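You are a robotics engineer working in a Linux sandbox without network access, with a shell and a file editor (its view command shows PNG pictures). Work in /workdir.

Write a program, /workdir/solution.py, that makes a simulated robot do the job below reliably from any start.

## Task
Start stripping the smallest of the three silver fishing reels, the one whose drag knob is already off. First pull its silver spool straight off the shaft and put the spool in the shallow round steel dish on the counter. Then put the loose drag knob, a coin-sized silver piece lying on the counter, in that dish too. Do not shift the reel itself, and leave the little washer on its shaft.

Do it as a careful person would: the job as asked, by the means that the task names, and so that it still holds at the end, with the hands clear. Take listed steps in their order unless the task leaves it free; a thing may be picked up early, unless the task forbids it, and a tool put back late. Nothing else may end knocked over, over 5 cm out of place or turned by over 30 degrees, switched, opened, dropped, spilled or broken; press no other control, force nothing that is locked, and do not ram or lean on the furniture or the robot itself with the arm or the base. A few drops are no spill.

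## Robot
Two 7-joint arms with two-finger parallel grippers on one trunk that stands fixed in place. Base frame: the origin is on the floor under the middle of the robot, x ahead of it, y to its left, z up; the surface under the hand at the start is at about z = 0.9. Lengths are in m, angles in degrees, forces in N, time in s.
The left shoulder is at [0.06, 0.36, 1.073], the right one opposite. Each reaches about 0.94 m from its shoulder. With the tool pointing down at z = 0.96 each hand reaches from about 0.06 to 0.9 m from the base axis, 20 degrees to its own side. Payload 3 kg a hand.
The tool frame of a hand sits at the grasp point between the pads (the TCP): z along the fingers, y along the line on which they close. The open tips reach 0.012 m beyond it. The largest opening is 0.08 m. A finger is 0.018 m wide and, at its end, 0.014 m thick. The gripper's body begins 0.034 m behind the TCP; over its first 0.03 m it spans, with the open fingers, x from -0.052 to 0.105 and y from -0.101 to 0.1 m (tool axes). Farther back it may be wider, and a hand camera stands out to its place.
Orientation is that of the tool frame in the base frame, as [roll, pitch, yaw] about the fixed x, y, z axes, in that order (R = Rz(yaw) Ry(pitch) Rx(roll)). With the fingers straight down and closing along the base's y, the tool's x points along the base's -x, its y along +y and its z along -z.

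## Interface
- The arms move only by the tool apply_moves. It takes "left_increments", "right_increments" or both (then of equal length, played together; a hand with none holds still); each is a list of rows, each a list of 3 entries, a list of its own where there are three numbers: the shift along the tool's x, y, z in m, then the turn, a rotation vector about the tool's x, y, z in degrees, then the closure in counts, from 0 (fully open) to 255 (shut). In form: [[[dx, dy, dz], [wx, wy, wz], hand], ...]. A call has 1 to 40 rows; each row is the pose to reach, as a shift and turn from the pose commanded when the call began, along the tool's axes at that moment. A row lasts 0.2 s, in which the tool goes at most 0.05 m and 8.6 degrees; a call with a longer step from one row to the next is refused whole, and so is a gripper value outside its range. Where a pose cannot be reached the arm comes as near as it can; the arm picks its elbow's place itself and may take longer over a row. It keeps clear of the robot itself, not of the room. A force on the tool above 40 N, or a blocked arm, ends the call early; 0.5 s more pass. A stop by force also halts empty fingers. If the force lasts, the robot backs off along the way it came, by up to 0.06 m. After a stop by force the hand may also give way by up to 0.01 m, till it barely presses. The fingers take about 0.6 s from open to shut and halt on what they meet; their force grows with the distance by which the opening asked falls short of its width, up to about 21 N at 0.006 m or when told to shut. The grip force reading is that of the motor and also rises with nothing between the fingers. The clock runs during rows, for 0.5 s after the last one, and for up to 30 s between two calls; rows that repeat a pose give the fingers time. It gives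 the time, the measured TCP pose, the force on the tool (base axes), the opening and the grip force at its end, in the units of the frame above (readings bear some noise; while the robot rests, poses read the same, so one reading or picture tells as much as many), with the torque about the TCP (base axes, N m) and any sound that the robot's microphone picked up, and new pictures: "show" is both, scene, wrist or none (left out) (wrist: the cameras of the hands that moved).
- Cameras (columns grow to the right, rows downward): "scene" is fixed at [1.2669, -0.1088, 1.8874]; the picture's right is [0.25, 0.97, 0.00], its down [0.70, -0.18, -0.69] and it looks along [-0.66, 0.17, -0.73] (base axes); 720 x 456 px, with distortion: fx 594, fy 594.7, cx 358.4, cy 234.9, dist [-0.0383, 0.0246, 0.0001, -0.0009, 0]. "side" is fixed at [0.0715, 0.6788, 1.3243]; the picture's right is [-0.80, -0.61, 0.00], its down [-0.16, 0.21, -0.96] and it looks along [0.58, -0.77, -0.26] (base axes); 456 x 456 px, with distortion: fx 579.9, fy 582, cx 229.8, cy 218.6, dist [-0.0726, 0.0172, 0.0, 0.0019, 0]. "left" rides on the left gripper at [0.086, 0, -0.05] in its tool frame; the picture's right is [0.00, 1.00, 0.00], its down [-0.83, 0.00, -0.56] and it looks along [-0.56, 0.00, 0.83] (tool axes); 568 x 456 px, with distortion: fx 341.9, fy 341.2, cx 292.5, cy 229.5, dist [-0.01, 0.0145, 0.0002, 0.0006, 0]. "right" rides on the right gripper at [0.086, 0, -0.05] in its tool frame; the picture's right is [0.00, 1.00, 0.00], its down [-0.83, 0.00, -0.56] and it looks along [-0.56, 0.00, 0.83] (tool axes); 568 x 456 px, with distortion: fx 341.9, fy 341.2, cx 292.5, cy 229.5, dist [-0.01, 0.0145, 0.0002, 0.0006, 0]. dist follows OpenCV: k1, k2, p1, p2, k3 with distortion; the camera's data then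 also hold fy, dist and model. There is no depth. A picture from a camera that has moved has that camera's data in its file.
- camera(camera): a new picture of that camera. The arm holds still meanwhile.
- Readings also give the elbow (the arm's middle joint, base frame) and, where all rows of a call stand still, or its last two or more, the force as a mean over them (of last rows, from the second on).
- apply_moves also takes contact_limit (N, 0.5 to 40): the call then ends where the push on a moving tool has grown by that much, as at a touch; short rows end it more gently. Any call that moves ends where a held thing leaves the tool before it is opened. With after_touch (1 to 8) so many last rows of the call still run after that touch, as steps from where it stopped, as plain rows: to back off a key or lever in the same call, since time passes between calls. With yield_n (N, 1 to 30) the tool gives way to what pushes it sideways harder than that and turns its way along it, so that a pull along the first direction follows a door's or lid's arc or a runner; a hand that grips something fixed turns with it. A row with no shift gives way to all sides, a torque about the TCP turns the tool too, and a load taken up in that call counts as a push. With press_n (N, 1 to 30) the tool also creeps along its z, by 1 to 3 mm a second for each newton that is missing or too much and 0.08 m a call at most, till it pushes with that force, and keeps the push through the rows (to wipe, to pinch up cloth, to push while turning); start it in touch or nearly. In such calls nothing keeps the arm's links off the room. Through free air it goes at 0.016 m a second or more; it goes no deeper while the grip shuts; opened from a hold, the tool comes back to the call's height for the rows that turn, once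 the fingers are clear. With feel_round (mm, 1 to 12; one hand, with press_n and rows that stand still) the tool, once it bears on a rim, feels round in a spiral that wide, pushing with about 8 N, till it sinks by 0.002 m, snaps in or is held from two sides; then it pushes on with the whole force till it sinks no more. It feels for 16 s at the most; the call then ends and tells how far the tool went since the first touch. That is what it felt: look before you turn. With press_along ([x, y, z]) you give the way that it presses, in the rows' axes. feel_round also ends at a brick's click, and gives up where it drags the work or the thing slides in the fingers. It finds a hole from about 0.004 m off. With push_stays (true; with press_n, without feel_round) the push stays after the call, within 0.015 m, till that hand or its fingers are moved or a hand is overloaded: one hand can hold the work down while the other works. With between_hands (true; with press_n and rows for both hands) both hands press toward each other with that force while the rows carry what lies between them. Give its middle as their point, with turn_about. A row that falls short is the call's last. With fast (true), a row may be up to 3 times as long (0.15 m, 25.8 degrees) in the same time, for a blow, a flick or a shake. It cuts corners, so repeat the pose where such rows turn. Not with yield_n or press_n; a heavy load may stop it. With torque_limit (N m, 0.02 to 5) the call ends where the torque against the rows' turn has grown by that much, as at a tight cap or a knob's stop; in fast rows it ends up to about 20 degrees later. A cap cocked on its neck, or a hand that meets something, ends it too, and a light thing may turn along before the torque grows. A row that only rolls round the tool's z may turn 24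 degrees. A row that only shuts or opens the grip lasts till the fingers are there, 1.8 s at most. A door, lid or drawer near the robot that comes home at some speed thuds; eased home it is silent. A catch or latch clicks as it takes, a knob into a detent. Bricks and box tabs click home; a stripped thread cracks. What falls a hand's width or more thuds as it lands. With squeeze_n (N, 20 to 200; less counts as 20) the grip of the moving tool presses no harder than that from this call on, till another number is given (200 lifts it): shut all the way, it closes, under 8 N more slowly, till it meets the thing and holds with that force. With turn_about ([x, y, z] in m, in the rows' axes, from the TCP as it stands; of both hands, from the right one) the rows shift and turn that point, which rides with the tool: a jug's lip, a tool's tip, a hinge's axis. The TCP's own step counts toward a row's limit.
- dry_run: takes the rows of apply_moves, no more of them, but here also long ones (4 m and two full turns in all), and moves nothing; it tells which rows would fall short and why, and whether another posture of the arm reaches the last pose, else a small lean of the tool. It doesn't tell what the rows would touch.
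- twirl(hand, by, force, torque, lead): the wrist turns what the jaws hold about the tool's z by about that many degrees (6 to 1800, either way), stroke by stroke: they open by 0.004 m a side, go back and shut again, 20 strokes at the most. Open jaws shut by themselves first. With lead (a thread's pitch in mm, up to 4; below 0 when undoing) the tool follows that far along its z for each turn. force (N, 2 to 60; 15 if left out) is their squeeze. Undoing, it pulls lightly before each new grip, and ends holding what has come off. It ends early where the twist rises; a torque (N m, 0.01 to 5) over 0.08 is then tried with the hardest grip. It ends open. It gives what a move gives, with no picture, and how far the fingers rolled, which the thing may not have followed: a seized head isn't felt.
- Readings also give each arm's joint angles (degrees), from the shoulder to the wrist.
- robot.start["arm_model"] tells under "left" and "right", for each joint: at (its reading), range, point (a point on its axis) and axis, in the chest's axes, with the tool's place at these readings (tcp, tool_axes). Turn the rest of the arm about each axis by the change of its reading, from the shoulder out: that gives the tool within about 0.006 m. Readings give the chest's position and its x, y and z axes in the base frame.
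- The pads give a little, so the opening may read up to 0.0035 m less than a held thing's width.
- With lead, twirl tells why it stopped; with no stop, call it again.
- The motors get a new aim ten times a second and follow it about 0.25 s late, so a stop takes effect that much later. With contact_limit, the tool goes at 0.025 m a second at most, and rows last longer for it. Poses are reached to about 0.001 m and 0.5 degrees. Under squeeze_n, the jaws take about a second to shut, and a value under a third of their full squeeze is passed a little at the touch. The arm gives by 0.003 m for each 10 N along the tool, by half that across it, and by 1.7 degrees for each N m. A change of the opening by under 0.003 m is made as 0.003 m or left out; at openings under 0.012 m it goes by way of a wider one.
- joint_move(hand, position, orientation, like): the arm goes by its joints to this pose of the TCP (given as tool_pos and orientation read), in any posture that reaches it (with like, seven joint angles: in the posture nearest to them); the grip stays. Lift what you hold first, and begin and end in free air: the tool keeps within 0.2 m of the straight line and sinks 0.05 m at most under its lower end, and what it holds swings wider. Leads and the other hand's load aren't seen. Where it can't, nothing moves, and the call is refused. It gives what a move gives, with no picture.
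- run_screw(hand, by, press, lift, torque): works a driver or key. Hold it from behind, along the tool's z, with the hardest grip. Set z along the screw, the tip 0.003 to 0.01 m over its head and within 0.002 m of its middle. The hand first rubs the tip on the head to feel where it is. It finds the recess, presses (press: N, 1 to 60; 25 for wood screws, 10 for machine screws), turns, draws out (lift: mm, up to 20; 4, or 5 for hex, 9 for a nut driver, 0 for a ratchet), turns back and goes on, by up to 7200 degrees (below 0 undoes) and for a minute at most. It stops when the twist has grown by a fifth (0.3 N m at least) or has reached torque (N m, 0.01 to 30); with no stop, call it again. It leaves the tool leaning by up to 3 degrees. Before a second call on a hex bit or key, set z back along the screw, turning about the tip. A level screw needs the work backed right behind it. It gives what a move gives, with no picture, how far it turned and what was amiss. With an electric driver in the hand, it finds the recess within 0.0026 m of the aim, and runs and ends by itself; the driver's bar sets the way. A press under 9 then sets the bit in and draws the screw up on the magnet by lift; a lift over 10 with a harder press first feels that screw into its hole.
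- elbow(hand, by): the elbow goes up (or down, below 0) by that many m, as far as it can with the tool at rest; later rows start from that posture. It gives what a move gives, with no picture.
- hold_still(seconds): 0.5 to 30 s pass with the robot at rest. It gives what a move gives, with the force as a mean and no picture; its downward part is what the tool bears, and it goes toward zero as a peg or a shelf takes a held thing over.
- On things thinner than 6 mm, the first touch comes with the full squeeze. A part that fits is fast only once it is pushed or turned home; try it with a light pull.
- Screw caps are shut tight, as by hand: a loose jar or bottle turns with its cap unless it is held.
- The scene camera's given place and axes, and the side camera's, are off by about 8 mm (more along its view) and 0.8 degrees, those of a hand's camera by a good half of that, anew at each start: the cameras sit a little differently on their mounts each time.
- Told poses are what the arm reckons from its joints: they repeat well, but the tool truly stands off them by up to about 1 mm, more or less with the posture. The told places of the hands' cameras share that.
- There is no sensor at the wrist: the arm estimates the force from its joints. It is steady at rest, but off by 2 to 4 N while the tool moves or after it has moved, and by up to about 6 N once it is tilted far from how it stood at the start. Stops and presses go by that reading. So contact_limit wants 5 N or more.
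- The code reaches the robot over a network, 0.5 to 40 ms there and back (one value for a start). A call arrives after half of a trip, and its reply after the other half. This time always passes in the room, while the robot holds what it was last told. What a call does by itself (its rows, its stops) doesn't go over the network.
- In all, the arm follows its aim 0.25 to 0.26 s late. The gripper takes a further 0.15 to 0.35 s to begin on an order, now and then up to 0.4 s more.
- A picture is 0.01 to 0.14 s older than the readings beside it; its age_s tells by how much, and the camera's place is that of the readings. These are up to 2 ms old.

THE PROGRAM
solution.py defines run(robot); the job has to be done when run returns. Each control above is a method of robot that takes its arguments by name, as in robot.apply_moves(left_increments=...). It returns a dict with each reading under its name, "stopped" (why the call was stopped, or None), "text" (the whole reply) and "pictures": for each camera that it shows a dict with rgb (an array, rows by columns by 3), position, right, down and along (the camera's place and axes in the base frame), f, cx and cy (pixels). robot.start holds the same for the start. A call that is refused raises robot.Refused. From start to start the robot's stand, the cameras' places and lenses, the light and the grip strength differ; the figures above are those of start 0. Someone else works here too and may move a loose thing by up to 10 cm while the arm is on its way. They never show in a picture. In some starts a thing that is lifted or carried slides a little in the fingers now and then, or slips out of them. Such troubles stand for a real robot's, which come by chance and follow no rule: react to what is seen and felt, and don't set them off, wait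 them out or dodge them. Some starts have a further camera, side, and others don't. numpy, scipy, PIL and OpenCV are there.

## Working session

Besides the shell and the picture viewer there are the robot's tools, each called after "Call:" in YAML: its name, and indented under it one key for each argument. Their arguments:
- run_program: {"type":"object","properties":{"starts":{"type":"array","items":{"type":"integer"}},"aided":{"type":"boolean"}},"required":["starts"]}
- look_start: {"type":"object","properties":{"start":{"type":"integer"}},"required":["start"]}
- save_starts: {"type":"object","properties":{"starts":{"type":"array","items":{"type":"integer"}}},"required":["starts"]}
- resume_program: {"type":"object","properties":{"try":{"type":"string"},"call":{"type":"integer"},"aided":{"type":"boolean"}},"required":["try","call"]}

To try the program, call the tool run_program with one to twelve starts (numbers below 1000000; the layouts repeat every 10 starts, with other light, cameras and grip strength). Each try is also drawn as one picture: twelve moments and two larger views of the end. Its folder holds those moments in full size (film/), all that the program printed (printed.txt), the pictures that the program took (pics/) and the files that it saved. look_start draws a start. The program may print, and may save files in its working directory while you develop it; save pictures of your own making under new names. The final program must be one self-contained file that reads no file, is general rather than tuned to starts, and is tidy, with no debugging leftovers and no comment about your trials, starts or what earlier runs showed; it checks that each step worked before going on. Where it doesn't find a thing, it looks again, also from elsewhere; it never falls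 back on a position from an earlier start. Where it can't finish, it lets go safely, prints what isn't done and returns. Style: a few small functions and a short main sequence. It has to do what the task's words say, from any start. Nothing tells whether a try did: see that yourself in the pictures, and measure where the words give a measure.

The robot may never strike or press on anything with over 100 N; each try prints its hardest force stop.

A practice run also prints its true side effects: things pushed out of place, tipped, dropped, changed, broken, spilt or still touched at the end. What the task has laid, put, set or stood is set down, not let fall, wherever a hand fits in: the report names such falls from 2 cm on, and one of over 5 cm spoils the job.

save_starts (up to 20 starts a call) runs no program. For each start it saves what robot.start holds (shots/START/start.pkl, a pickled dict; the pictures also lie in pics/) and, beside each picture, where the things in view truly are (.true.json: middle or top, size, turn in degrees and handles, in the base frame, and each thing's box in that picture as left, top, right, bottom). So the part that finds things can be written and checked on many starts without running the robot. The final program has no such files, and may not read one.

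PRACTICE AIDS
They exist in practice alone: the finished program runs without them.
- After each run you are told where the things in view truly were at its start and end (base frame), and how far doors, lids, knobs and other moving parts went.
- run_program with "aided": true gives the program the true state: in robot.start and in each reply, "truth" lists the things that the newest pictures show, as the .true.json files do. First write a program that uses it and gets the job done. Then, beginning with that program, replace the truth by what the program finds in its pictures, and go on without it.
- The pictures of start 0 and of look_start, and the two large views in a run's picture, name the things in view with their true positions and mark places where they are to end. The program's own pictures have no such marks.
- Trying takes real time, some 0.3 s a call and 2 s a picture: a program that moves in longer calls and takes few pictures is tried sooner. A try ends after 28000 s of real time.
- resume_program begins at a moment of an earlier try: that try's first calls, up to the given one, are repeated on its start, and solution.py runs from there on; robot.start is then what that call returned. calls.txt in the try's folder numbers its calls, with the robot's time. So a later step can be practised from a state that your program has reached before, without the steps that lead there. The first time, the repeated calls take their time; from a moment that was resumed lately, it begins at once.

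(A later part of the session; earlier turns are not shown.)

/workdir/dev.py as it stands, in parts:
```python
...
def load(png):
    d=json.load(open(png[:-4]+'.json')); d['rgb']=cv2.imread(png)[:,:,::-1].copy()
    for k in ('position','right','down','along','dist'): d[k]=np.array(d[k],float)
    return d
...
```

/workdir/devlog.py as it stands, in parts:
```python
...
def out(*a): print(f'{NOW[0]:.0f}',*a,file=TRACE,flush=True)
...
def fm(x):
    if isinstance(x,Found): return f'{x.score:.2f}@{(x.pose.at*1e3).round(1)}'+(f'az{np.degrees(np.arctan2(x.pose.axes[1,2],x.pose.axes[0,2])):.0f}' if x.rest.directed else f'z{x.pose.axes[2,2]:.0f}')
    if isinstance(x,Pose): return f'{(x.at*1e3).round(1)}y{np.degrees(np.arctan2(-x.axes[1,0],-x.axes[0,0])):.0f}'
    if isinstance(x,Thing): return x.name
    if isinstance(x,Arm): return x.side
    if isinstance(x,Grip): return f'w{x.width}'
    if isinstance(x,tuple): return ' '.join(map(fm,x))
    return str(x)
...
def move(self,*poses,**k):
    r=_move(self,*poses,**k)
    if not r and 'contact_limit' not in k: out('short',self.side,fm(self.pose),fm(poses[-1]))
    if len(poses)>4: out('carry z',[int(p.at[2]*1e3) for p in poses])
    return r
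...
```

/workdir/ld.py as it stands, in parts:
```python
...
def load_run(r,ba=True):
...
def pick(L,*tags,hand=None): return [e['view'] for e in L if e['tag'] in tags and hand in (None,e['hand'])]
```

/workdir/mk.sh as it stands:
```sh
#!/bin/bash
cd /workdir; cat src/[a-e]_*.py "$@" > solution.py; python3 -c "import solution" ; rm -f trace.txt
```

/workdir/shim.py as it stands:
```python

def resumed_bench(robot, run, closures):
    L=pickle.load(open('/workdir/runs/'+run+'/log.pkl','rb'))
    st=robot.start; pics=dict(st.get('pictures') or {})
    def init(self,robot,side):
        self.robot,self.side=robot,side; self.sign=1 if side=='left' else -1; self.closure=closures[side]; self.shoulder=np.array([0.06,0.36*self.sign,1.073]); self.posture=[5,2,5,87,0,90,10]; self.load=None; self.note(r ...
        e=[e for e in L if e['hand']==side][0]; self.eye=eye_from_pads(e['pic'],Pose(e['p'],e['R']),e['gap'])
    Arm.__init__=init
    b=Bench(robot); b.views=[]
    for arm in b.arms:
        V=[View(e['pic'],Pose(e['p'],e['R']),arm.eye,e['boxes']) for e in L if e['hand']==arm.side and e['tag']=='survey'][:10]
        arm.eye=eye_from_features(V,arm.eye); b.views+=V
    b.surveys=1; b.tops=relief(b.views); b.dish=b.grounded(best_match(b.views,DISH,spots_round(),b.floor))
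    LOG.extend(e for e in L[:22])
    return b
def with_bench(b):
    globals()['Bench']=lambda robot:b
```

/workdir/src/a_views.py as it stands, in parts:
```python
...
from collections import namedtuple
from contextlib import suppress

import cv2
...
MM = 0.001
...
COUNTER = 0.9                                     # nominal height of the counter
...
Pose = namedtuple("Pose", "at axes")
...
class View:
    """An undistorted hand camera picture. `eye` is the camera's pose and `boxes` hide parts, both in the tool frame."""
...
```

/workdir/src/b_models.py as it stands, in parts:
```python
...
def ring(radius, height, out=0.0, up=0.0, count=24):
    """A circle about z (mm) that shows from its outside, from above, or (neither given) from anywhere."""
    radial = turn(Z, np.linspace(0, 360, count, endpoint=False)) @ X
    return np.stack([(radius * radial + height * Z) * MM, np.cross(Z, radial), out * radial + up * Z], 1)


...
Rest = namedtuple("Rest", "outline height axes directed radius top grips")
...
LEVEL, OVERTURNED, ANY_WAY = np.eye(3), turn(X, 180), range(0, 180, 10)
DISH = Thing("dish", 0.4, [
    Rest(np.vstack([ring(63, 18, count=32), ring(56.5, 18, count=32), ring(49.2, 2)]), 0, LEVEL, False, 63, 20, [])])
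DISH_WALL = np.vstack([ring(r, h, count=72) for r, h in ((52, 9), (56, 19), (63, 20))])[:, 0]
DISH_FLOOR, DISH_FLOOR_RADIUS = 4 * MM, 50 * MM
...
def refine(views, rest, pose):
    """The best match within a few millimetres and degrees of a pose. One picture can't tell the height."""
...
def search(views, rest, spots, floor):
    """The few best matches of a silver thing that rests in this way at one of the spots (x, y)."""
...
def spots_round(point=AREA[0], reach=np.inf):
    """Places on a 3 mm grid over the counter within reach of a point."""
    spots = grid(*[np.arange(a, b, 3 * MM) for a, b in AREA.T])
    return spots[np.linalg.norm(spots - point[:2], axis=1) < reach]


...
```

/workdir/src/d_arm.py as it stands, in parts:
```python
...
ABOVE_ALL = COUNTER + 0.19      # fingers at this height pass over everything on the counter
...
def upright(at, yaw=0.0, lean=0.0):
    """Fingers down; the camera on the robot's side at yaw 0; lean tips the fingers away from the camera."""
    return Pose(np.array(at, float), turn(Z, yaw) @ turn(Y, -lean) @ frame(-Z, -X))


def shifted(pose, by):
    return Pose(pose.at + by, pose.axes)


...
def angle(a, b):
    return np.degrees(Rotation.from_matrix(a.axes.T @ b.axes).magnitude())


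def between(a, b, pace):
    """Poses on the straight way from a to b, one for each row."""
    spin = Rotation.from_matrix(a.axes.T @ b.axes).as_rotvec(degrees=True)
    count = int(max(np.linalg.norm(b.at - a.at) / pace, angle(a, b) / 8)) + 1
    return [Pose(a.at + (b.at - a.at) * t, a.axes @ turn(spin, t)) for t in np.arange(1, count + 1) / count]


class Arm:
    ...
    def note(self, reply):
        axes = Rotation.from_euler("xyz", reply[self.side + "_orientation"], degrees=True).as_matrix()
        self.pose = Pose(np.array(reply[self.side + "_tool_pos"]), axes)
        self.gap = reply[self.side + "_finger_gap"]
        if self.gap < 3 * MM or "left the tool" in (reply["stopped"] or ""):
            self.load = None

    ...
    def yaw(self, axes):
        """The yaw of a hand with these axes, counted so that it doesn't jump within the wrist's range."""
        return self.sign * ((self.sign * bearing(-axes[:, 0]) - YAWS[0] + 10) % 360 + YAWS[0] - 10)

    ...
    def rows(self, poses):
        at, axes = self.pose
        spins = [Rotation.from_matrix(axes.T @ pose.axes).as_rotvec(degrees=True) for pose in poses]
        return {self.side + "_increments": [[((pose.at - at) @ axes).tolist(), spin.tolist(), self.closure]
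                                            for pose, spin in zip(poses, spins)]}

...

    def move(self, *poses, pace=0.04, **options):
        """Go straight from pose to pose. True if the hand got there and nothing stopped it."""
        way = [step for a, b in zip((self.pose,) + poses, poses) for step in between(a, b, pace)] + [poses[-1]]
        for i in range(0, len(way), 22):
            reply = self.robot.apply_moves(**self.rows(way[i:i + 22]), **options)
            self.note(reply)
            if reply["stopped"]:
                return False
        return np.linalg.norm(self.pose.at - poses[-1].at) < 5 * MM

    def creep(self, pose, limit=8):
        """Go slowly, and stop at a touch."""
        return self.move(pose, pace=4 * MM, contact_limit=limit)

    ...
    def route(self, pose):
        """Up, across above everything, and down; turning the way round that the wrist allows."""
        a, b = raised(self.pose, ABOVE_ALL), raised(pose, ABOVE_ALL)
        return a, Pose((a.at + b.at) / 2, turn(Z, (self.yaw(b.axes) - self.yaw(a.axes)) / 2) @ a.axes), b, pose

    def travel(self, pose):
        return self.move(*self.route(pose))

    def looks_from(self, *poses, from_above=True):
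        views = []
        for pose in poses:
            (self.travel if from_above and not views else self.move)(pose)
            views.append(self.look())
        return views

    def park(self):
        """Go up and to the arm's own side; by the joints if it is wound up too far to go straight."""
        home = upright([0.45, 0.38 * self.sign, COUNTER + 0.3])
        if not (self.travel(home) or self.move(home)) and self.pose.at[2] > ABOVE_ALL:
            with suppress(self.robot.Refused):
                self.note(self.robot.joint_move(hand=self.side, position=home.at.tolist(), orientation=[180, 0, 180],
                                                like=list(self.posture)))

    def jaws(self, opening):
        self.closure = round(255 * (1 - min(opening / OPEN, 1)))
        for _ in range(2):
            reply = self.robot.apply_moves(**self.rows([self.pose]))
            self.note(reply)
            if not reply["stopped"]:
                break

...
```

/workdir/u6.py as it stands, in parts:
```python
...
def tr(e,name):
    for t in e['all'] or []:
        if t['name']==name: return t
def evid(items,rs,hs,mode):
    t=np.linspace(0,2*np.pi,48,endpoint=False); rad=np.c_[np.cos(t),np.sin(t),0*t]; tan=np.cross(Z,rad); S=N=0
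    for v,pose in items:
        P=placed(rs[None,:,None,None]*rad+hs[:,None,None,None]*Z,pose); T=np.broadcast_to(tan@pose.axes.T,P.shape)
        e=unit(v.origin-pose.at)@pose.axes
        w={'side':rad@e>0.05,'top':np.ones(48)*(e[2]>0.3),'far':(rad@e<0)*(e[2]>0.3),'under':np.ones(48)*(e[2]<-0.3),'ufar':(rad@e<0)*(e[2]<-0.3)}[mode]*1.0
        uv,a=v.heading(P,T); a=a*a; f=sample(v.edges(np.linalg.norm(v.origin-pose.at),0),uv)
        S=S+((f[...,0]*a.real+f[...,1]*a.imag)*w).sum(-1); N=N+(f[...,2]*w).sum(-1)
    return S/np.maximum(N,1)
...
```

Call:
resume_program:
  try: "029_start12"
  call: 92
  aided: true

```text
start 12: the program crashed; ended at 424 s after 175 calls; force stops 0; side effects: none; picture: runs/030_start12/film.png
truly, at the start (base frame, m): small silver reel middle [0.694, 0.064, 0.938], turned -103.0 degrees; small silver reel spool middle [0.722, 0.081, 0.962], turned -103.0 degrees; parts dish middle [0.473, -0.1, 0.911], turned -90.0 degrees; small silver reel drag knob middle [0.757, -0.015, 0.906], turned -90.0 degrees; large silver reel bail middle [0.748, -0.34, 0.996], turned to -0.0 degrees (shut 0.0, open 118.0); large silver reel drag knob middle [0.777, -0.316, 1.005], turned -115.0 degrees; bronze reel bail middle [0.701, 0.348, 1.0], turned to -0.0 degrees (shut 0.0, open 118.0); medium silver reel drag knob middle [0.773, -0.181, 0.99], turned -129.0 degrees; large silver reel spool middle [0.775, -0.335, 0.982], turned -115.0 degrees; bronze reel drag knob middle [0.678, 0.378, 1.002], turned -93.0 degrees; small silver reel bail middle [0.741, 0.093, 0.959], turned to -0.0 degrees (shut 0.0, open 118.0); bronze reel spool middle [0.682, 0.36, 0.98], turned -93.0 degrees; medium silver reel spool middle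 [0.766, -0.196, 0.97], turned -129.0 degrees; small silver reel rotor middle [0.723, 0.068, 0.946], turned to -0.0 degrees (shut 0.0, open 360.0); medium silver reel bail middle [0.788, -0.208, 0.979], turned to -0.0 degrees (shut 0.0, open 118.0); bronze reel rotor middle [0.686, 0.344, 0.96], turned to -0.0 degrees (shut 0.0, open 360.0)
truly, at the end (base frame, m): small silver reel middle [0.691, 0.062, 0.938], turned -106.0 degrees; small silver reel spool middle [0.455, -0.11, 0.923], turned -156.0 degrees; parts dish middle [0.472, -0.1, 0.911], turned -90.0 degrees; small silver reel drag knob middle [0.829, -0.011, 0.906], turned -93.0 degrees; small silver reel washer middle [0.719, 0.076, 0.96], turned -106.0 degrees; small silver reel rotor middle [0.719, 0.065, 0.946], turned to -1.8 degrees (shut 0.0, open 360.0); small silver reel bail middle [0.739, 0.089, 0.958], turned to -0.0 degrees (shut 0.0, open 118.0); small silver reel anti-reverse switch middle [0.738, 0.048, 0.934], turned to -22.0 degrees (shut -22.0, open 22.0); torn tissue scrap middle [0.732, -0.079, 0.906], its own corners [[0.704, -0.092, 0.902], [0.739, -0.105, 0.9], [0.748, -0.074, 0.902], [0.729, -0.052, 0.9]], 64% lying open; small silver reel crank middle [0.725, 0.082, 0.913], turned to -0.3 degrees (shut 0.0, open 360.0); medium silver reel drag knob middle [0.773, -0.181, 0.99], turned -129.0 degrees; small silver reel grip middle [0.736, 0.123, 0.913], turned to 6.7 degrees (shut 0.0, open 360.0); medium silver reel spool middle [0.766, -0.196, 0.97], turned -129.0 degrees; medium silver reel bail middle [0.788, -0.208, 0.979], turned to -0.0 degrees (shut 0.0, open 118.0); medium silver reel grip middle [0.805, -0.157, 0.915], turned to 0.0 degrees (shut 0.0, open 360.0);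 medium silver reel rotor middle [0.761, -0.209, 0.953], turned to -0.0 degrees (shut 0.0, open 360.0)
truly, parts that move: large silver reel bail turns from 0 (shut) to 118 (open) degrees: -0 at the start, -0 to -0 on the way, -0 at the end; bronze reel bail turns from 0 (shut) to 118 (open) degrees: -0 at the start, -0 to -0 on the way, -0 at the end; small silver reel bail turns from 0 (shut) to 118 (open) degrees: -0 at the start, -0 to -0 on the way, -0 at the end; small silver reel rotor turns from 0 (shut) to 360 (open) degrees: -0 at the start, -3.3 to -0 on the way, -1.8 at the end; medium silver reel bail turns from 0 (shut) to 118 (open) degrees: -0 at the start, -0 to -0 on the way, -0 at the end; bronze reel rotor turns from 0 (shut) to 360 (open) degrees: -0 at the start, -0 to -0 on the way, -0 at the end; medium silver reel rotor turns from 0 (shut) to 360 (open) degrees: -0 at the start, -0 to -0 on the way, -0 at the end; large silver reel rotor turns from 0 (shut) to 360 (open) degrees: 0 at the start, 0 to 0 on the way, 0 at the end
Traceback (most recent call last):
  File "solution.py", line 1068, in run
    arm=pick_up(b,thing,found)
  File "solution.py", line 1017, in w
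    r=g(*a,**k); extra=''
  File "solution.py", line 850, in pick_up
    (arm.creep if grip.tips[2] else arm.touch_down)(pose)
    ~~~~~~~~~~~~~~~~~~~~~~~~~~~~~~~~~~~~~~~~~~~~~~~^^^^^^
  File "solution.py", line 540, in touch_down
    if self.pose.at[2] < pose.at[2] + 9 * MM or self.creep(shifted(pose, 8 * MM * Z)):
                                                ~~~~~~~~~~^^^^^^^^^^^^^^^^^^^^^^^^^^^
  File "solution.py", line 536, in creep
    return self.move(pose, pace=4 * MM, contact_limit=limit)
           ~~~~~~~~~^^^^^^^^^^^^^^^^^^^^^^^^^^^^^^^^^^^^^^^^
  File "solution.py", line 1028, in move
    r=_move(self,*poses,**k)
  File "solution.py", line 528, in move
    reply = self.robot.apply_moves(**self.rows(way[i:i + 22]), **options)
Refused: row 1 steps farther than a row can; nothing moved
```

```bash
cd /workdir; cut -c1-170 runs/030_start12/trace.txt; tail -12 runs/030_start12/calls.txt | cut -c1-200
```

```text
130 best_match dish 20 0.63@[473.7 -99.  897.4]z1 
190 best_match dish 20 0.65@[472.4 -99.1 897.3]z1 
190 best_match spool 20 0.49@[ 455.5 -109.5  920.8]z1 
190 best_match drag knob 20 0.56@[759.3 -13.7 897.6]z1 
190 forced right [759.4 -13.3 913.4]y-110 -110.0 0.5274957813310174
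228 still_there drag knob 3 None 0.28@[757.5 -17.1 901.3]z1
228 pick_up drag knob right 
280 best_match dish 20 0.65@[472.6 -98.8 897.9]z1 
280 best_match spool 20 0.46@[ 455.9 -109.2  920.2]z1 
280 best_match drag knob 20 0.67@[827.1  -4.2 898.3]z1 
280 plan_grasp right w27 -25 [827.5  -4.3 913.4]y170 
320 still_there drag knob 3 0.56@[825.1  -4.9 899.9]z1 
320 still_there drag knob 1 0.55@[825.3  -5.  899.9]z1 
324 touch [825.5  -4.8 915.7]y170
326 shut right 0.0262 [825.5  -4.8 915.7]y170
326 pick_up drag knob right 
326 plan_set_down [830.4 -10.1 913.4]y170 
326 stage [830.4 -10.1 913.4]y170
330 touch [829.7 -10.1 915.8]y170
383 best_match dish 20 0.64@[ 472.3 -100.1  898.8]z1 
383 best_match spool 20 0.49@[ 455.1 -110.   920.3]z1 
383 best_match drag knob 20 0.58@[830.2  -9.9 897.6]z1 
383 plan_grasp left w27 -25 [830.6  -9.9 913.4]y-170 
421 short left [ 708.8  -11.6 1092.7]y-166 [ 713.2  -21.7 1060. ]y-170
422 short left [ 709.4  -11.1 1092. ]y-166 [ 763.2  -21.7 1060. ]y-170
423 short left [ 716.1  -10.1 1083.9]y-166 [807.6 -13.9 963.4]y-170
423 still_there drag knob 3 0.51@[830.4 -11.6 899.7]z1 
423 still_there drag knob 1 0.50@[831.2 -11.4 899.7]z1 
255 380.1 s camera
256 383.3 s apply_moves
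257 413.3 s dry_run
258 414.9 s apply_moves
259 420.6 s apply_moves
260 421.4 s apply_moves
261 421.4 s camera
262 422.1 s apply_moves
263 422.1 s camera
264 422.9 s apply_moves
265 422.9 s camera
266 423.8 s apply_moves
```

```bash
cd /workdir; python3 -c "
import pickle;d=pickle.load(open('shots/0/start.pkl','rb'));m=d['arm_model']['right'];print(m['at'],m['range'],m['axis'])"; cat > exp7.py <<'EOF'

def run(robot):
    s=robot.start
    print(s['left_joint angles'],s['left_tool_pos'],s['left_orientation'],s['left_elbow'],s['right_joint angles']); print(s['text'][:600])
EOF
./mk.sh exp7.py
```

```text
[7.19, 10.36, 5.3, 81.12, -0.93, 88.59, 12.41] [[-164.0, 164.0], [-99.0, 99.0], [-164.0, 164.0], [6.0, 174.0], [-164.0, 164.0], [-33.0, 179.0], [-209.0, 119.0]] [[0.0, 0.0, 1.0], [-0.1251, 0.9921, 0.0], [0.1784, 0.0225, 0.9837], [-0.2148, 0.9765, 0.0166], [0.9763, 0.2152, -0.025], [-0.2152, 0.9766, 0.0003], [-0.0005, 0.0002, -1.0]]
```

Call:
resume_program:
  try: "030_start12"
  call: 260
  aided: true

```text
start 12: the program ran to its end; ended at 421 s after 0 calls; force stops 0; side effects: none; picture: runs/031_start12/film.png
truly, at the start (base frame, m): small silver reel middle [0.694, 0.064, 0.938], turned -103.0 degrees; small silver reel spool middle [0.722, 0.081, 0.962], turned -103.0 degrees; parts dish middle [0.473, -0.1, 0.911], turned -90.0 degrees; small silver reel drag knob middle [0.757, -0.015, 0.906], turned -90.0 degrees; large silver reel bail middle [0.748, -0.34, 0.996], turned to -0.0 degrees (shut 0.0, open 118.0); large silver reel drag knob middle [0.777, -0.316, 1.005], turned -115.0 degrees; bronze reel bail middle [0.701, 0.348, 1.0], turned to -0.0 degrees (shut 0.0, open 118.0); medium silver reel drag knob middle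 [0.773, -0.181, 0.99], turned -129.0 degrees; large silver reel spool middle [0.775, -0.335, 0.982], turned -115.0 degrees; bronze reel drag knob middle [0.678, 0.378, 1.002], turned -93.0 degrees; small silver reel bail middle [0.741, 0.093, 0.959], turned to -0.0 degrees (shut 0.0, open 118.0); bronze reel spool middle [0.682, 0.36, 0.98], turned -93.0 degrees; medium silver reel spool middle [0.766, -0.196, 0.97], turned -129.0 degrees; small silver reel rotor middle [0.723, 0.068, 0.946], turned to -0.0 degrees (shut 0.0, open 360.0); medium silver reel bail middle [0.788, -0.208, 0.979], turned to -0.0 degrees (shut 0.0, open 118.0); bronze reel rotor middle [0.686, 0.344, 0.96], turned to -0.0 degrees (shut 0.0, open 360.0)
truly, at the end (base frame, m): small silver reel middle [0.691, 0.062, 0.938], turned -106.0 degrees; small silver reel spool middle [0.455, -0.11, 0.923], turned -156.0 degrees; parts dish middle [0.472, -0.1, 0.911], turned -90.0 degrees; small silver reel drag knob middle [0.829, -0.011, 0.906], turned -93.0 degrees; small silver reel washer middle [0.719, 0.076, 0.96], turned -106.0 degrees; small silver reel rotor middle [0.719, 0.065, 0.946], turned to -1.8 degrees (shut 0.0, open 360.0); small silver reel bail middle [0.739, 0.089, 0.958], turned to -0.0 degrees (shut 0.0, open 118.0); torn tissue scrap middle [0.732, -0.079, 0.906], its own corners [[0.704, -0.092, 0.902], [0.739, -0.105, 0.9], [0.748, -0.074, 0.902], [0.729, -0.052, 0.9]], 64% lying open; small silver reel crank middle [0.725, 0.082, 0.913], turned to -0.3 degrees (shut 0.0, open 360.0); medium silver reel drag knob middle [0.773, -0.181, 0.99], turned -129.0 degrees; medium silver reel spool middle [0.766, -0.196, 0.97], turned -129.0 degrees; small silver reel grip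 middle [0.736, 0.123, 0.913], turned to 6.6 degrees (shut 0.0, open 360.0); medium silver reel bail middle [0.788, -0.208, 0.979], turned to -0.0 degrees (shut 0.0, open 118.0); medium silver reel rotor middle [0.761, -0.209, 0.953], turned to -0.0 degrees (shut 0.0, open 360.0); medium silver reel grip middle [0.805, -0.157, 0.915], turned to 0.0 degrees (shut 0.0, open 360.0); medium silver reel crank middle [0.775, -0.194, 0.915], turned to -0.0 degrees (shut 0.0, open 360.0)
truly, parts that move: large silver reel bail turns from 0 (shut) to 118 (open) degrees: -0 at the start, -0 to -0 on the way, -0 at the end; bronze reel bail turns from 0 (shut) to 118 (open) degrees: -0 at the start, -0 to -0 on the way, -0 at the end; small silver reel bail turns from 0 (shut) to 118 (open) degrees: -0 at the start, -0 to -0 on the way, -0 at the end; small silver reel rotor turns from 0 (shut) to 360 (open) degrees: -0 at the start, -1.8 to -0 on the way, -1.8 at the end; medium silver reel bail turns from 0 (shut) to 118 (open) degrees: -0 at the start, -0 to -0 on the way, -0 at the end; bronze reel rotor turns from 0 (shut) to 360 (open) degrees: -0 at the start, -0 to -0 on the way, -0 at the end; bronze reel crank turns from 0 (shut) to 360 (open) degrees: -0 at the start, -0 to -0 on the way, -0 at the end; bronze reel anti-reverse switch turns from -22 (shut) to 22 (open) degrees: -22 at the start, -22 to -22 on the way, -22 at the end
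[163.9, -65.9, -88.7, 79.5, -89.9, 89.8, -102.2] [0.7086, -0.0117, 1.0929] [179.2, -24.1, 14.2] [0.359, 0.3609, 1.2041] [48.0, -40.8, -37.4, 128.6, -23.1, 86.3, 19.6]
time_s: 421.4
left_tool_pos: [0.7086, -0.0117, 1.0929]
left_orientation: [179.2, -24.1, 14.2]
left_contact_force: [0.1, 0.3, -0.7]
left_ft_torque: [-0.01, -0.11, 0.04]
left_finger_gap: 0.0392
left_grip_force: 0.2
left_joint angles: [163.9, -65.9, -88.7, 79.5, -89.9, 89.8, -102.2]
left_elbow: [0.359, 0.3609, 1.2041]
left hand out of reach, approached as far as the arm can: row 1 (row 1: joint 1 at its end (1 is at the shoulder); short by 0.012 m and 4.0 degrees)
right_tool_pos: [0.451, -0.3801, 1.1978]
right_orientation: [179.7, -0.3, 180.0]
right_contact_force: [-1.2, 0.9, -0.3]
right_ft_torqu
```

```bash
cd /workdir; python3 - <<'EOF'
def rep(p,a,b):
    s=open(p).read(); assert s.count(a)==1,(p,a); open(p,'w').write(s.replace(a,b))
D='/workdir/src/d_arm.py';E='/workdir/src/e_bench.py';A='/workdir/src/a_views.py'
s=open(D).read()
a=s.index("    def move(self"); b=s.index("    def creep")
s=s[:a]+'''    def move(self, *poses, pace=0.04, **options):
        """Go straight from pose to pose. True if the hand got there and nothing stopped it."""
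        way = [step for a, b in zip((self.pose,) + poses, poses) for step in between(a, b, pace)]
        for part in (way[i:i + 25] for i in range(0, len(way), 25)):
            reply = self.robot.apply_moves(**self.rows(part + part[-1:]), **options)
            self.note(reply)
            if reply["stopped"] or np.linalg.norm(self.pose.at - part[-1].at) > 5 * MM or angle(self.pose, part[-1]) > 1.5:
                return False
        return True

'''+s[b:]
a=s.index("    def travel(self"); b=s.index("    def looks_from")
s=s[:a]+'''    def travel(self, pose):
        """Follow the route to a pose. The way across goes by the joints if it can, so the arm doesn't wind up."""
        up, midway, over, _ = self.route(pose)
        self.move(up)
        if self.pose.at[2] > ABOVE_ALL - 0.01 and (self.swing(over) or self.move(midway, over)):
            self.move(pose)

    def swing(self, pose):
        like = [*self.posture[:6], float(self.posture[6] + self.sign * self.yaw(pose.axes))]
        orientation = Rotation.from_matrix(pose.axes).as_euler("xyz", degrees=True).tolist()
        try:
            reply = self.robot.joint_move(hand=self.side, position=pose.at.tolist(), orientation=orientation, like=like)
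        except self.robot.Refused:
            return False
        self.note(reply)
        return not reply["stopped"]

'''+s[b:]
a=s.index("    def park(self"); b=s.index("    def jaws")
s=s[:a]+'''    def park(self):
        self.travel(upright([0.45, 0.38 * self.sign, COUNTER + 0.3]))

'''+s[b:]
s=s.replace("angle(a, b) / 8))","angle(a, b) / 7))")
open(D,'w').write(s)
rep(A,"from contextlib import suppress\n","")
EOF
cat >> devlog.py <<'EOF'
_sw=Arm.swing
def swing(self,pose):
    t=NOW[0]; J=self.robot.joint_move; R=[]
    r=_sw(self,pose)
    if not r or VERB: out('swing',self.side,r,f'{NOW[0]-t:.1f}s',fm(pose),JO.get(self.side))
    return r
Arm.swing=swing
JO={}; VERB=0
_n2=Arm.note
def note2(self,reply):
    _n2(self,reply); JO[self.side]=np.round(reply[self.side+'_joint angles']).astype(int).tolist()
Arm.note=note2
EOF
sed -i "s/out('short',self.side,fm(self.pose),fm(poses\[-1\]))/out('short',self.side,fm(self.pose),fm(poses[-1]),JO.get(self.side))/" devlog.py
sed -i 's/^FORCE=.*/FORCE=[]; VERB=1; TARGETS=[(0.857,-0.015),None]/' exp6.py
./mk.sh devlog.py shim.py exp6.py;  awk 'length>120{print FILENAME": "FNR": "length}' src/*.py
```

```text
src/d_arm.py: 91: 123
```

Call:
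resume_program:
  try: "030_start12"
  call: 260
  aided: true

```text
start 12: the program ran to its end; ended at 742 s after 213 calls; force stops 0; side effects: none; picture: runs/032_start12/film.png
truly, at the start (base frame, m): small silver reel middle [0.694, 0.064, 0.938], turned -103.0 degrees; small silver reel spool middle [0.722, 0.081, 0.962], turned -103.0 degrees; parts dish middle [0.473, -0.1, 0.911], turned -90.0 degrees; small silver reel drag knob middle [0.757, -0.015, 0.906], turned -90.0 degrees; large silver reel bail middle [0.748, -0.34, 0.996], turned to -0.0 degrees (shut 0.0, open 118.0); large silver reel drag knob middle [0.777, -0.316, 1.005], turned -115.0 degrees; bronze reel bail middle [0.701, 0.348, 1.0], turned to -0.0 degrees (shut 0.0, open 118.0); medium silver reel drag knob middle [0.773, -0.181, 0.99], turned -129.0 degrees; large silver reel spool middle [0.775, -0.335, 0.982], turned -115.0 degrees; bronze reel drag knob middle [0.678, 0.378, 1.002], turned -93.0 degrees; small silver reel bail middle [0.741, 0.093, 0.959], turned to -0.0 degrees (shut 0.0, open 118.0); bronze reel spool middle [0.682, 0.36, 0.98], turned -93.0 degrees; medium silver reel spool middle [0.766, -0.196, 0.97], turned -129.0 degrees; small silver reel rotor middle [0.723, 0.068, 0.946], turned to -0.0 degrees (shut 0.0, open 360.0); medium silver reel bail middle [0.788, -0.208, 0.979], turned to -0.0 degrees (shut 0.0, open 118.0); bronze reel rotor middle [0.686, 0.344, 0.96], turned to -0.0 degrees (shut 0.0, open 360.0)
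truly, at the end (base frame, m): small silver reel middle [0.691, 0.062, 0.938], turned -106.0 degrees; small silver reel spool middle [0.455, -0.11, 0.923], turned -156.0 degrees; parts dish middle [0.472, -0.1, 0.911], turned -90.0 degrees; small silver reel drag knob middle [0.473, -0.066, 0.91], turned -140.0 degrees; bronze reel drag knob middle [0.678, 0.378, 1.002], turned -93.0 degrees; bronze reel spool middle [0.682, 0.36, 0.98], turned -93.0 degrees; bronze reel bail middle [0.701, 0.348, 1.0], turned to -0.0 degrees (shut 0.0, open 118.0); bronze reel rotor middle [0.686, 0.344, 0.96], turned to -0.0 degrees (shut 0.0, open 360.0); bronze reel middle [0.648, 0.332, 0.949], turned -93.0 degrees; large silver reel bail middle [0.748, -0.34, 0.996], turned to -0.0 degrees (shut 0.0, open 118.0); bronze reel crank middle [0.688, 0.367, 0.917], turned to -0.0 degrees (shut 0.0, open 360.0); bronze reel anti-reverse switch middle [0.714, 0.328, 0.944], turned to -22.0 degrees (shut -22.0, open 22.0); bronze reel grip middle [0.691, 0.421, 0.917], turned to 0.0 degrees (shut 0.0, open 360.0); crumpled tissue middle [0.665, -0.272, 0.912], its own corners [[0.686, -0.201, 0.911], [0.731, -0.221, 0.914], [0.639, -0.338, 0.9], [0.619, -0.344, 0.91]], 20% lying open; banner middle [0.548, 0.67, 0.983], its own corners [[0.455, 0.846, 0.982], [0.396, 0.554, 0.979], [0.634, 0.5, 0.981], [0.693, 0.793, 0.984]], 100% lying open; large silver reel drag knob middle [0.777, -0.316, 1.005], turned -115.0 degrees
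truly, parts that move: large silver reel bail turns from 0 (shut) to 118 (open) degrees: -0 at the start, -0 to -0 on the way, -0 at the end; bronze reel bail turns from 0 (shut) to 118 (open) degrees: -0 at the start, -0 to -0 on the way, -0 at the end; small silver reel bail turns from 0 (shut) to 118 (open) degrees: -0 at the start, -0 to -0 on the way, -0 at the end; small silver reel rotor turns from 0 (shut) to 360 (open) degrees: -0 at the start, -1.8 to -0 on the way, -1.8 at the end; medium silver reel bail turns from 0 (shut) to 118 (open) degrees: -0 at the start, -0 to -0 on the way, -0 at the end; bronze reel rotor turns from 0 (shut) to 360 (open) degrees: -0 at the start, -0 to -0 on the way, -0 at the end; small silver reel anti-reverse switch turns from -22 (shut) to 22 (open) degrees: -22 at the start, -22 to -22 on the way, -22 at the end; small silver reel crank turns from 0 (shut) to 360 (open) degrees: -0.3 at the start, -0.3 to -0.3 on the way, -0.3 at the end
```

```bash
cd /workdir; cut -c1-150 runs/032_start12/trace.txt | grep -v "swing.*1200" ; grep "swing.*1200" runs/032_start12/trace.txt | head -6
```

```text
421 best_match dish 20 0.63@[473.7 -99.  897.4]z1 
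491 best_match dish 20 0.64@[472.4 -98.9 897.3]z1 
491 best_match spool 20 0.48@[ 455.7 -109.2  920.1]z1 
491 best_match drag knob 20 0.65@[831.7  -9.2 897.5]z1 
491 plan_grasp right w27 -25 [832.1  -9.3 913.4]y160 
526 swing right True 3.2s [ 717.8   14.1 1090. ]y160 [31, 30, 3, 79, -26, 59, -115]
529 still_there drag knob 3 0.55@[829.9  -9.9 900.3]z1 
529 still_there drag knob 1 0.53@[829.7  -9.8 900.3]z1 
534 touch [830.8 -10.3 915.5]y160
536 shut right 0.0262 [830.7 -10.3 915.5]y160
536 pick_up drag knob right 
536 plan_set_down [857.3 -14.8 913.4]y-155 
536 stage [857.3 -14.8 913.4]y-155
538 carry z [938, 938, 938, 938, 938, 938, 938, 938]
541 touch [857.1 -14.6 915.6]y-155
548 short right [ 856.4  -14.1 1081.4]y-155 [ 857.   -14.7 1090. ]y-155 [19, 66, 20, 22, -19, 68, -179]
599 best_match dish 20 0.65@[472.6 -98.8 898.1]z1 
599 best_match spool 20 0.46@[ 456.  -109.1  920.6]z1 
599 best_match drag knob 20 0.68@[858.6 -13.9 898.1]z1 
599 plan_grasp right w27 -25 [858.9 -13.9 913.4]y180 
635 swing right True 3.5s [ 740.6  -13.9 1090. ]y180 [6, 31, 30, 84, -35, 51, -133]
638 still_there drag knob 3 0.60@[856.1 -15.1 900.4]z1 
638 still_there drag knob 1 0.56@[856.1 -15.2 900.4]z1 
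643 touch [856.7 -15.4 915.4]y180
644 shut right 0.0259 [856.7 -15.4 915.4]y180
644 pick_up drag knob right 
644 plan_set_down [472.6 -67.1 917.4]y90 
650 carry z [942, 942, 942, 942, 942, 942, 950, 954, 954, 954, 954, 942, 942, 942, 942, 942, 950, 950, 950, 954, 954, 954, 954]
650 still_there dish 1 0.66@[472.2 -99.9 900. ]z1 
651 still_there dish 1 0.57@[ 471.7 -100.2  900. ]z1 
653 still_there dish 1 0.55@[ 471.8 -100.2  900. ]z1 
656 touch [473.  -66.8 919.2]y90
707 best_match dish 20 0.64@[473.2 -99.  897.8]z1 
707 best_match spool 20 0.48@[ 455.6 -109.5  920.7]z1 
707 best_match drag knob 20 0.48@[473.4 -64.2 901.3]z1 
442 swing left True 6.2s [ 450.  380. 1200.]y-0 [-32, -34, 22, 129, 12, 82, -15]
448 swing right True 3.0s [ 450. -380. 1200.]y-0 [-32, -34, 22, 129, 12, 82, -15]
469 swing left True 1.5s [ 450.  380. 1200.]y-0 [-32, -34, 22, 130, 12, 82, -15]
490 swing right True 1.8s [ 450. -380. 1200.]y-0 [-32, -34, 22, 130, 12, 82, -15]
544 swing left True 0.8s [ 450.  380. 1200.]y-0 [-32, -34, 22, 129, 12, 82, -15]
552 swing right True 4.5s [ 450. -380. 1200.]y-0 [-32, -33, 22, 129, 12, 82, -15]
```

```bash
cd /workdir; python3 - <<'EOF'
def rep(p,a,b):
    s=open(p).read(); assert s.count(a)==1,(p,a); open(p,'w').write(s.replace(a,b))
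D='/workdir/src/d_arm.py'
rep(D,'''        self.move(up)
        if self.pose''','''        if not self.move(up):
            self.move(shifted(up, -0.06 * X))
        if self.pose''')
rep(D,'''            if reply["stopped"] or np.linalg.norm(self.pose.at - part[-1].at) > 5 * MM or angle(self.pose, part[-1]) > 1.5:
''','''            short = np.linalg.norm(self.pose.at - part[-1].at) > 5 * MM or angle(self.pose, part[-1]) > 1.5
            if reply["stopped"] or short:
''')
EOF
sed -i 's/f=sample(v.edges(np.linalg.norm(v.origin-pose.at),0),uv)/f=v.edges(uv,np.linalg.norm(v.origin-pose.at),0)/' u6.py
cat > x8.py <<'EOF'
from u6 import *
items=[]
for r in sorted(glob.glob('runs/028_start1[1-49]')+glob.glob('runs/021*')+glob.glob('runs/029*')):
    L=load_run(r,ba=True)
    for e in L:
        d=tr(e,'parts dish')
        if d and e['tag'] in('sight_dish','<genexpr>'): items.append((r,e['tag'],e['gap']<0.035,e['view'],Pose(np.r_[d['centre'][:2],0.9],np.eye(3))))
    S=pick(L,'survey')[:20]; d=[tr(e,'parts dish') for e in L[:22] if tr(e,'parts dish')][0]
    if '029' in r: items.append((r,'survey',False,S,Pose(np.r_[d['centre'][:2],0.9],np.eye(3))))
pickle.dump([(a,b,c,[v.__dict__ for v in (V if isinstance(V,list) else [V])],tuple(p)) for a,b,c,V,p in items],open('/tmp/dish.pkl','wb'))
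EOF
python3 x8.py; cat > x9.py <<'EOF'
from u6 import *
def mk(d): v=View.__new__(View); v.__dict__.update(d); v.tool=None; return v
items=[(a,b,c,[mk(d) for d in V],Pose(*p)) for a,b,c,V,p in pickle.load(open('/tmp/dish.pkl','rb'))]
R=lambda r,h,n=32: ring(r,h,count=n)
c={'old':DISH.rests[0].outline,
 'a':np.vstack([R(63.2,19.3),R(56.5,18),R(49.5,2,24)]),
 'b':np.vstack([R(63.2,19.3),R(61.3,21),R(56.5,18),R(49.5,2,24)]),
 'c':np.vstack([R(63,19.8,48),R(56.5,18),R(49.5,2,16)]),
 'd':np.vstack([R(63.2,19.3,48),R(61.3,21,24),R(56.5,18)]),
}
for n,o in c.items():
    rest=DISH.rests[0]._replace(outline=o); T=[];F=[];E=[]
    for r,tag,knob,V,p in items:
        f=refine(V,rest,p); T.append(f.score); E.append((f.pose.at-p.at)*1e3)
        if tag=='sight_dish':
            sp=spots_round(p.at,0.13); sp=sp[np.linalg.norm(sp-p.at[:2],axis=1)>0.012]
            F.append(max(m.score for m in search(V,rest,sp,0.9)))
    T=np.array(T);E=np.array(E); k=np.array([i[2] for i in items]); s=np.array([i[1]=='survey' for i in items])
    print(n,'spool',np.percentile(T[~k&~s],[0,10,50]),'knob',np.percentile(T[k],[0,10,50]),'survey',T[s].min().round(2),E[s].mean(0),'false',np.percentile(F,[50,90,100]),flush=True)
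EOF
python3 x9.py
```

```text
old spool [0.38 0.43 0.62] knob [0.29 0.35 0.43] survey 0.7 [ 0.14  0.48 -1.23] false [0.34 0.46 0.51]
a spool [0.4  0.45 0.64] knob [0.32 0.38 0.46] survey 0.7 [ 0.12  0.49 -1.45] false [0.33 0.46 0.5 ]
b spool [0.43 0.48 0.58] knob [0.36 0.41 0.49] survey 0.65 [ 0.18  0.5  -1.35] false [0.34 0.47 0.5 ]
c spool [0.44 0.47 0.65] knob [0.36 0.4  0.49] survey 0.69 [ 0.15  0.55 -1.59] false [0.35 0.44 0.49]
d spool [0.47 0.52 0.65] knob [0.32 0.44 0.52] survey 0.65 [ 0.25  0.55 -1.41] false [0.39 0.46 0.64]
```

```bash
cd /workdir; sed -i "s/>0.012\]/>0.025]/; s/^for n,o in c.items():/for n,o in [(k,c[k]) for k in ('old','c')]:/" x9.py; python3 x9.py
```

```text
old spool [0.38 0.43 0.62] knob [0.29 0.35 0.43] survey 0.7 [ 0.14  0.48 -1.23] false [0.24 0.33 0.38]
c spool [0.44 0.47 0.65] knob [0.36 0.4  0.49] survey 0.69 [ 0.15  0.55 -1.59] false [0.24 0.31 0.35]
```

```bash
cd /workdir; python3 - <<'EOF'
def rep(p,a,b):
    s=open(p).read(); assert s.count(a)==1,(p,a); open(p,'w').write(s.replace(a,b))
rep('/workdir/src/b_models.py','''    Rest(np.vstack([ring(63, 18, count=32), ring(56.5, 18, count=32), ring(49.2, 2)]), 0, LEVEL, False, 63, 20, [])])
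''','''    Rest(np.vstack([ring(63, 19.8, count=48), ring(56.5, 18, count=32), ring(49.5, 2, count=16)]),
         0, LEVEL, False, 63, 20, [])])
''')
EOF
./mk.sh devlog.py; awk 'length>120{print FILENAME": "FNR": "length}' src/*.py
```

```text
(no output)
```

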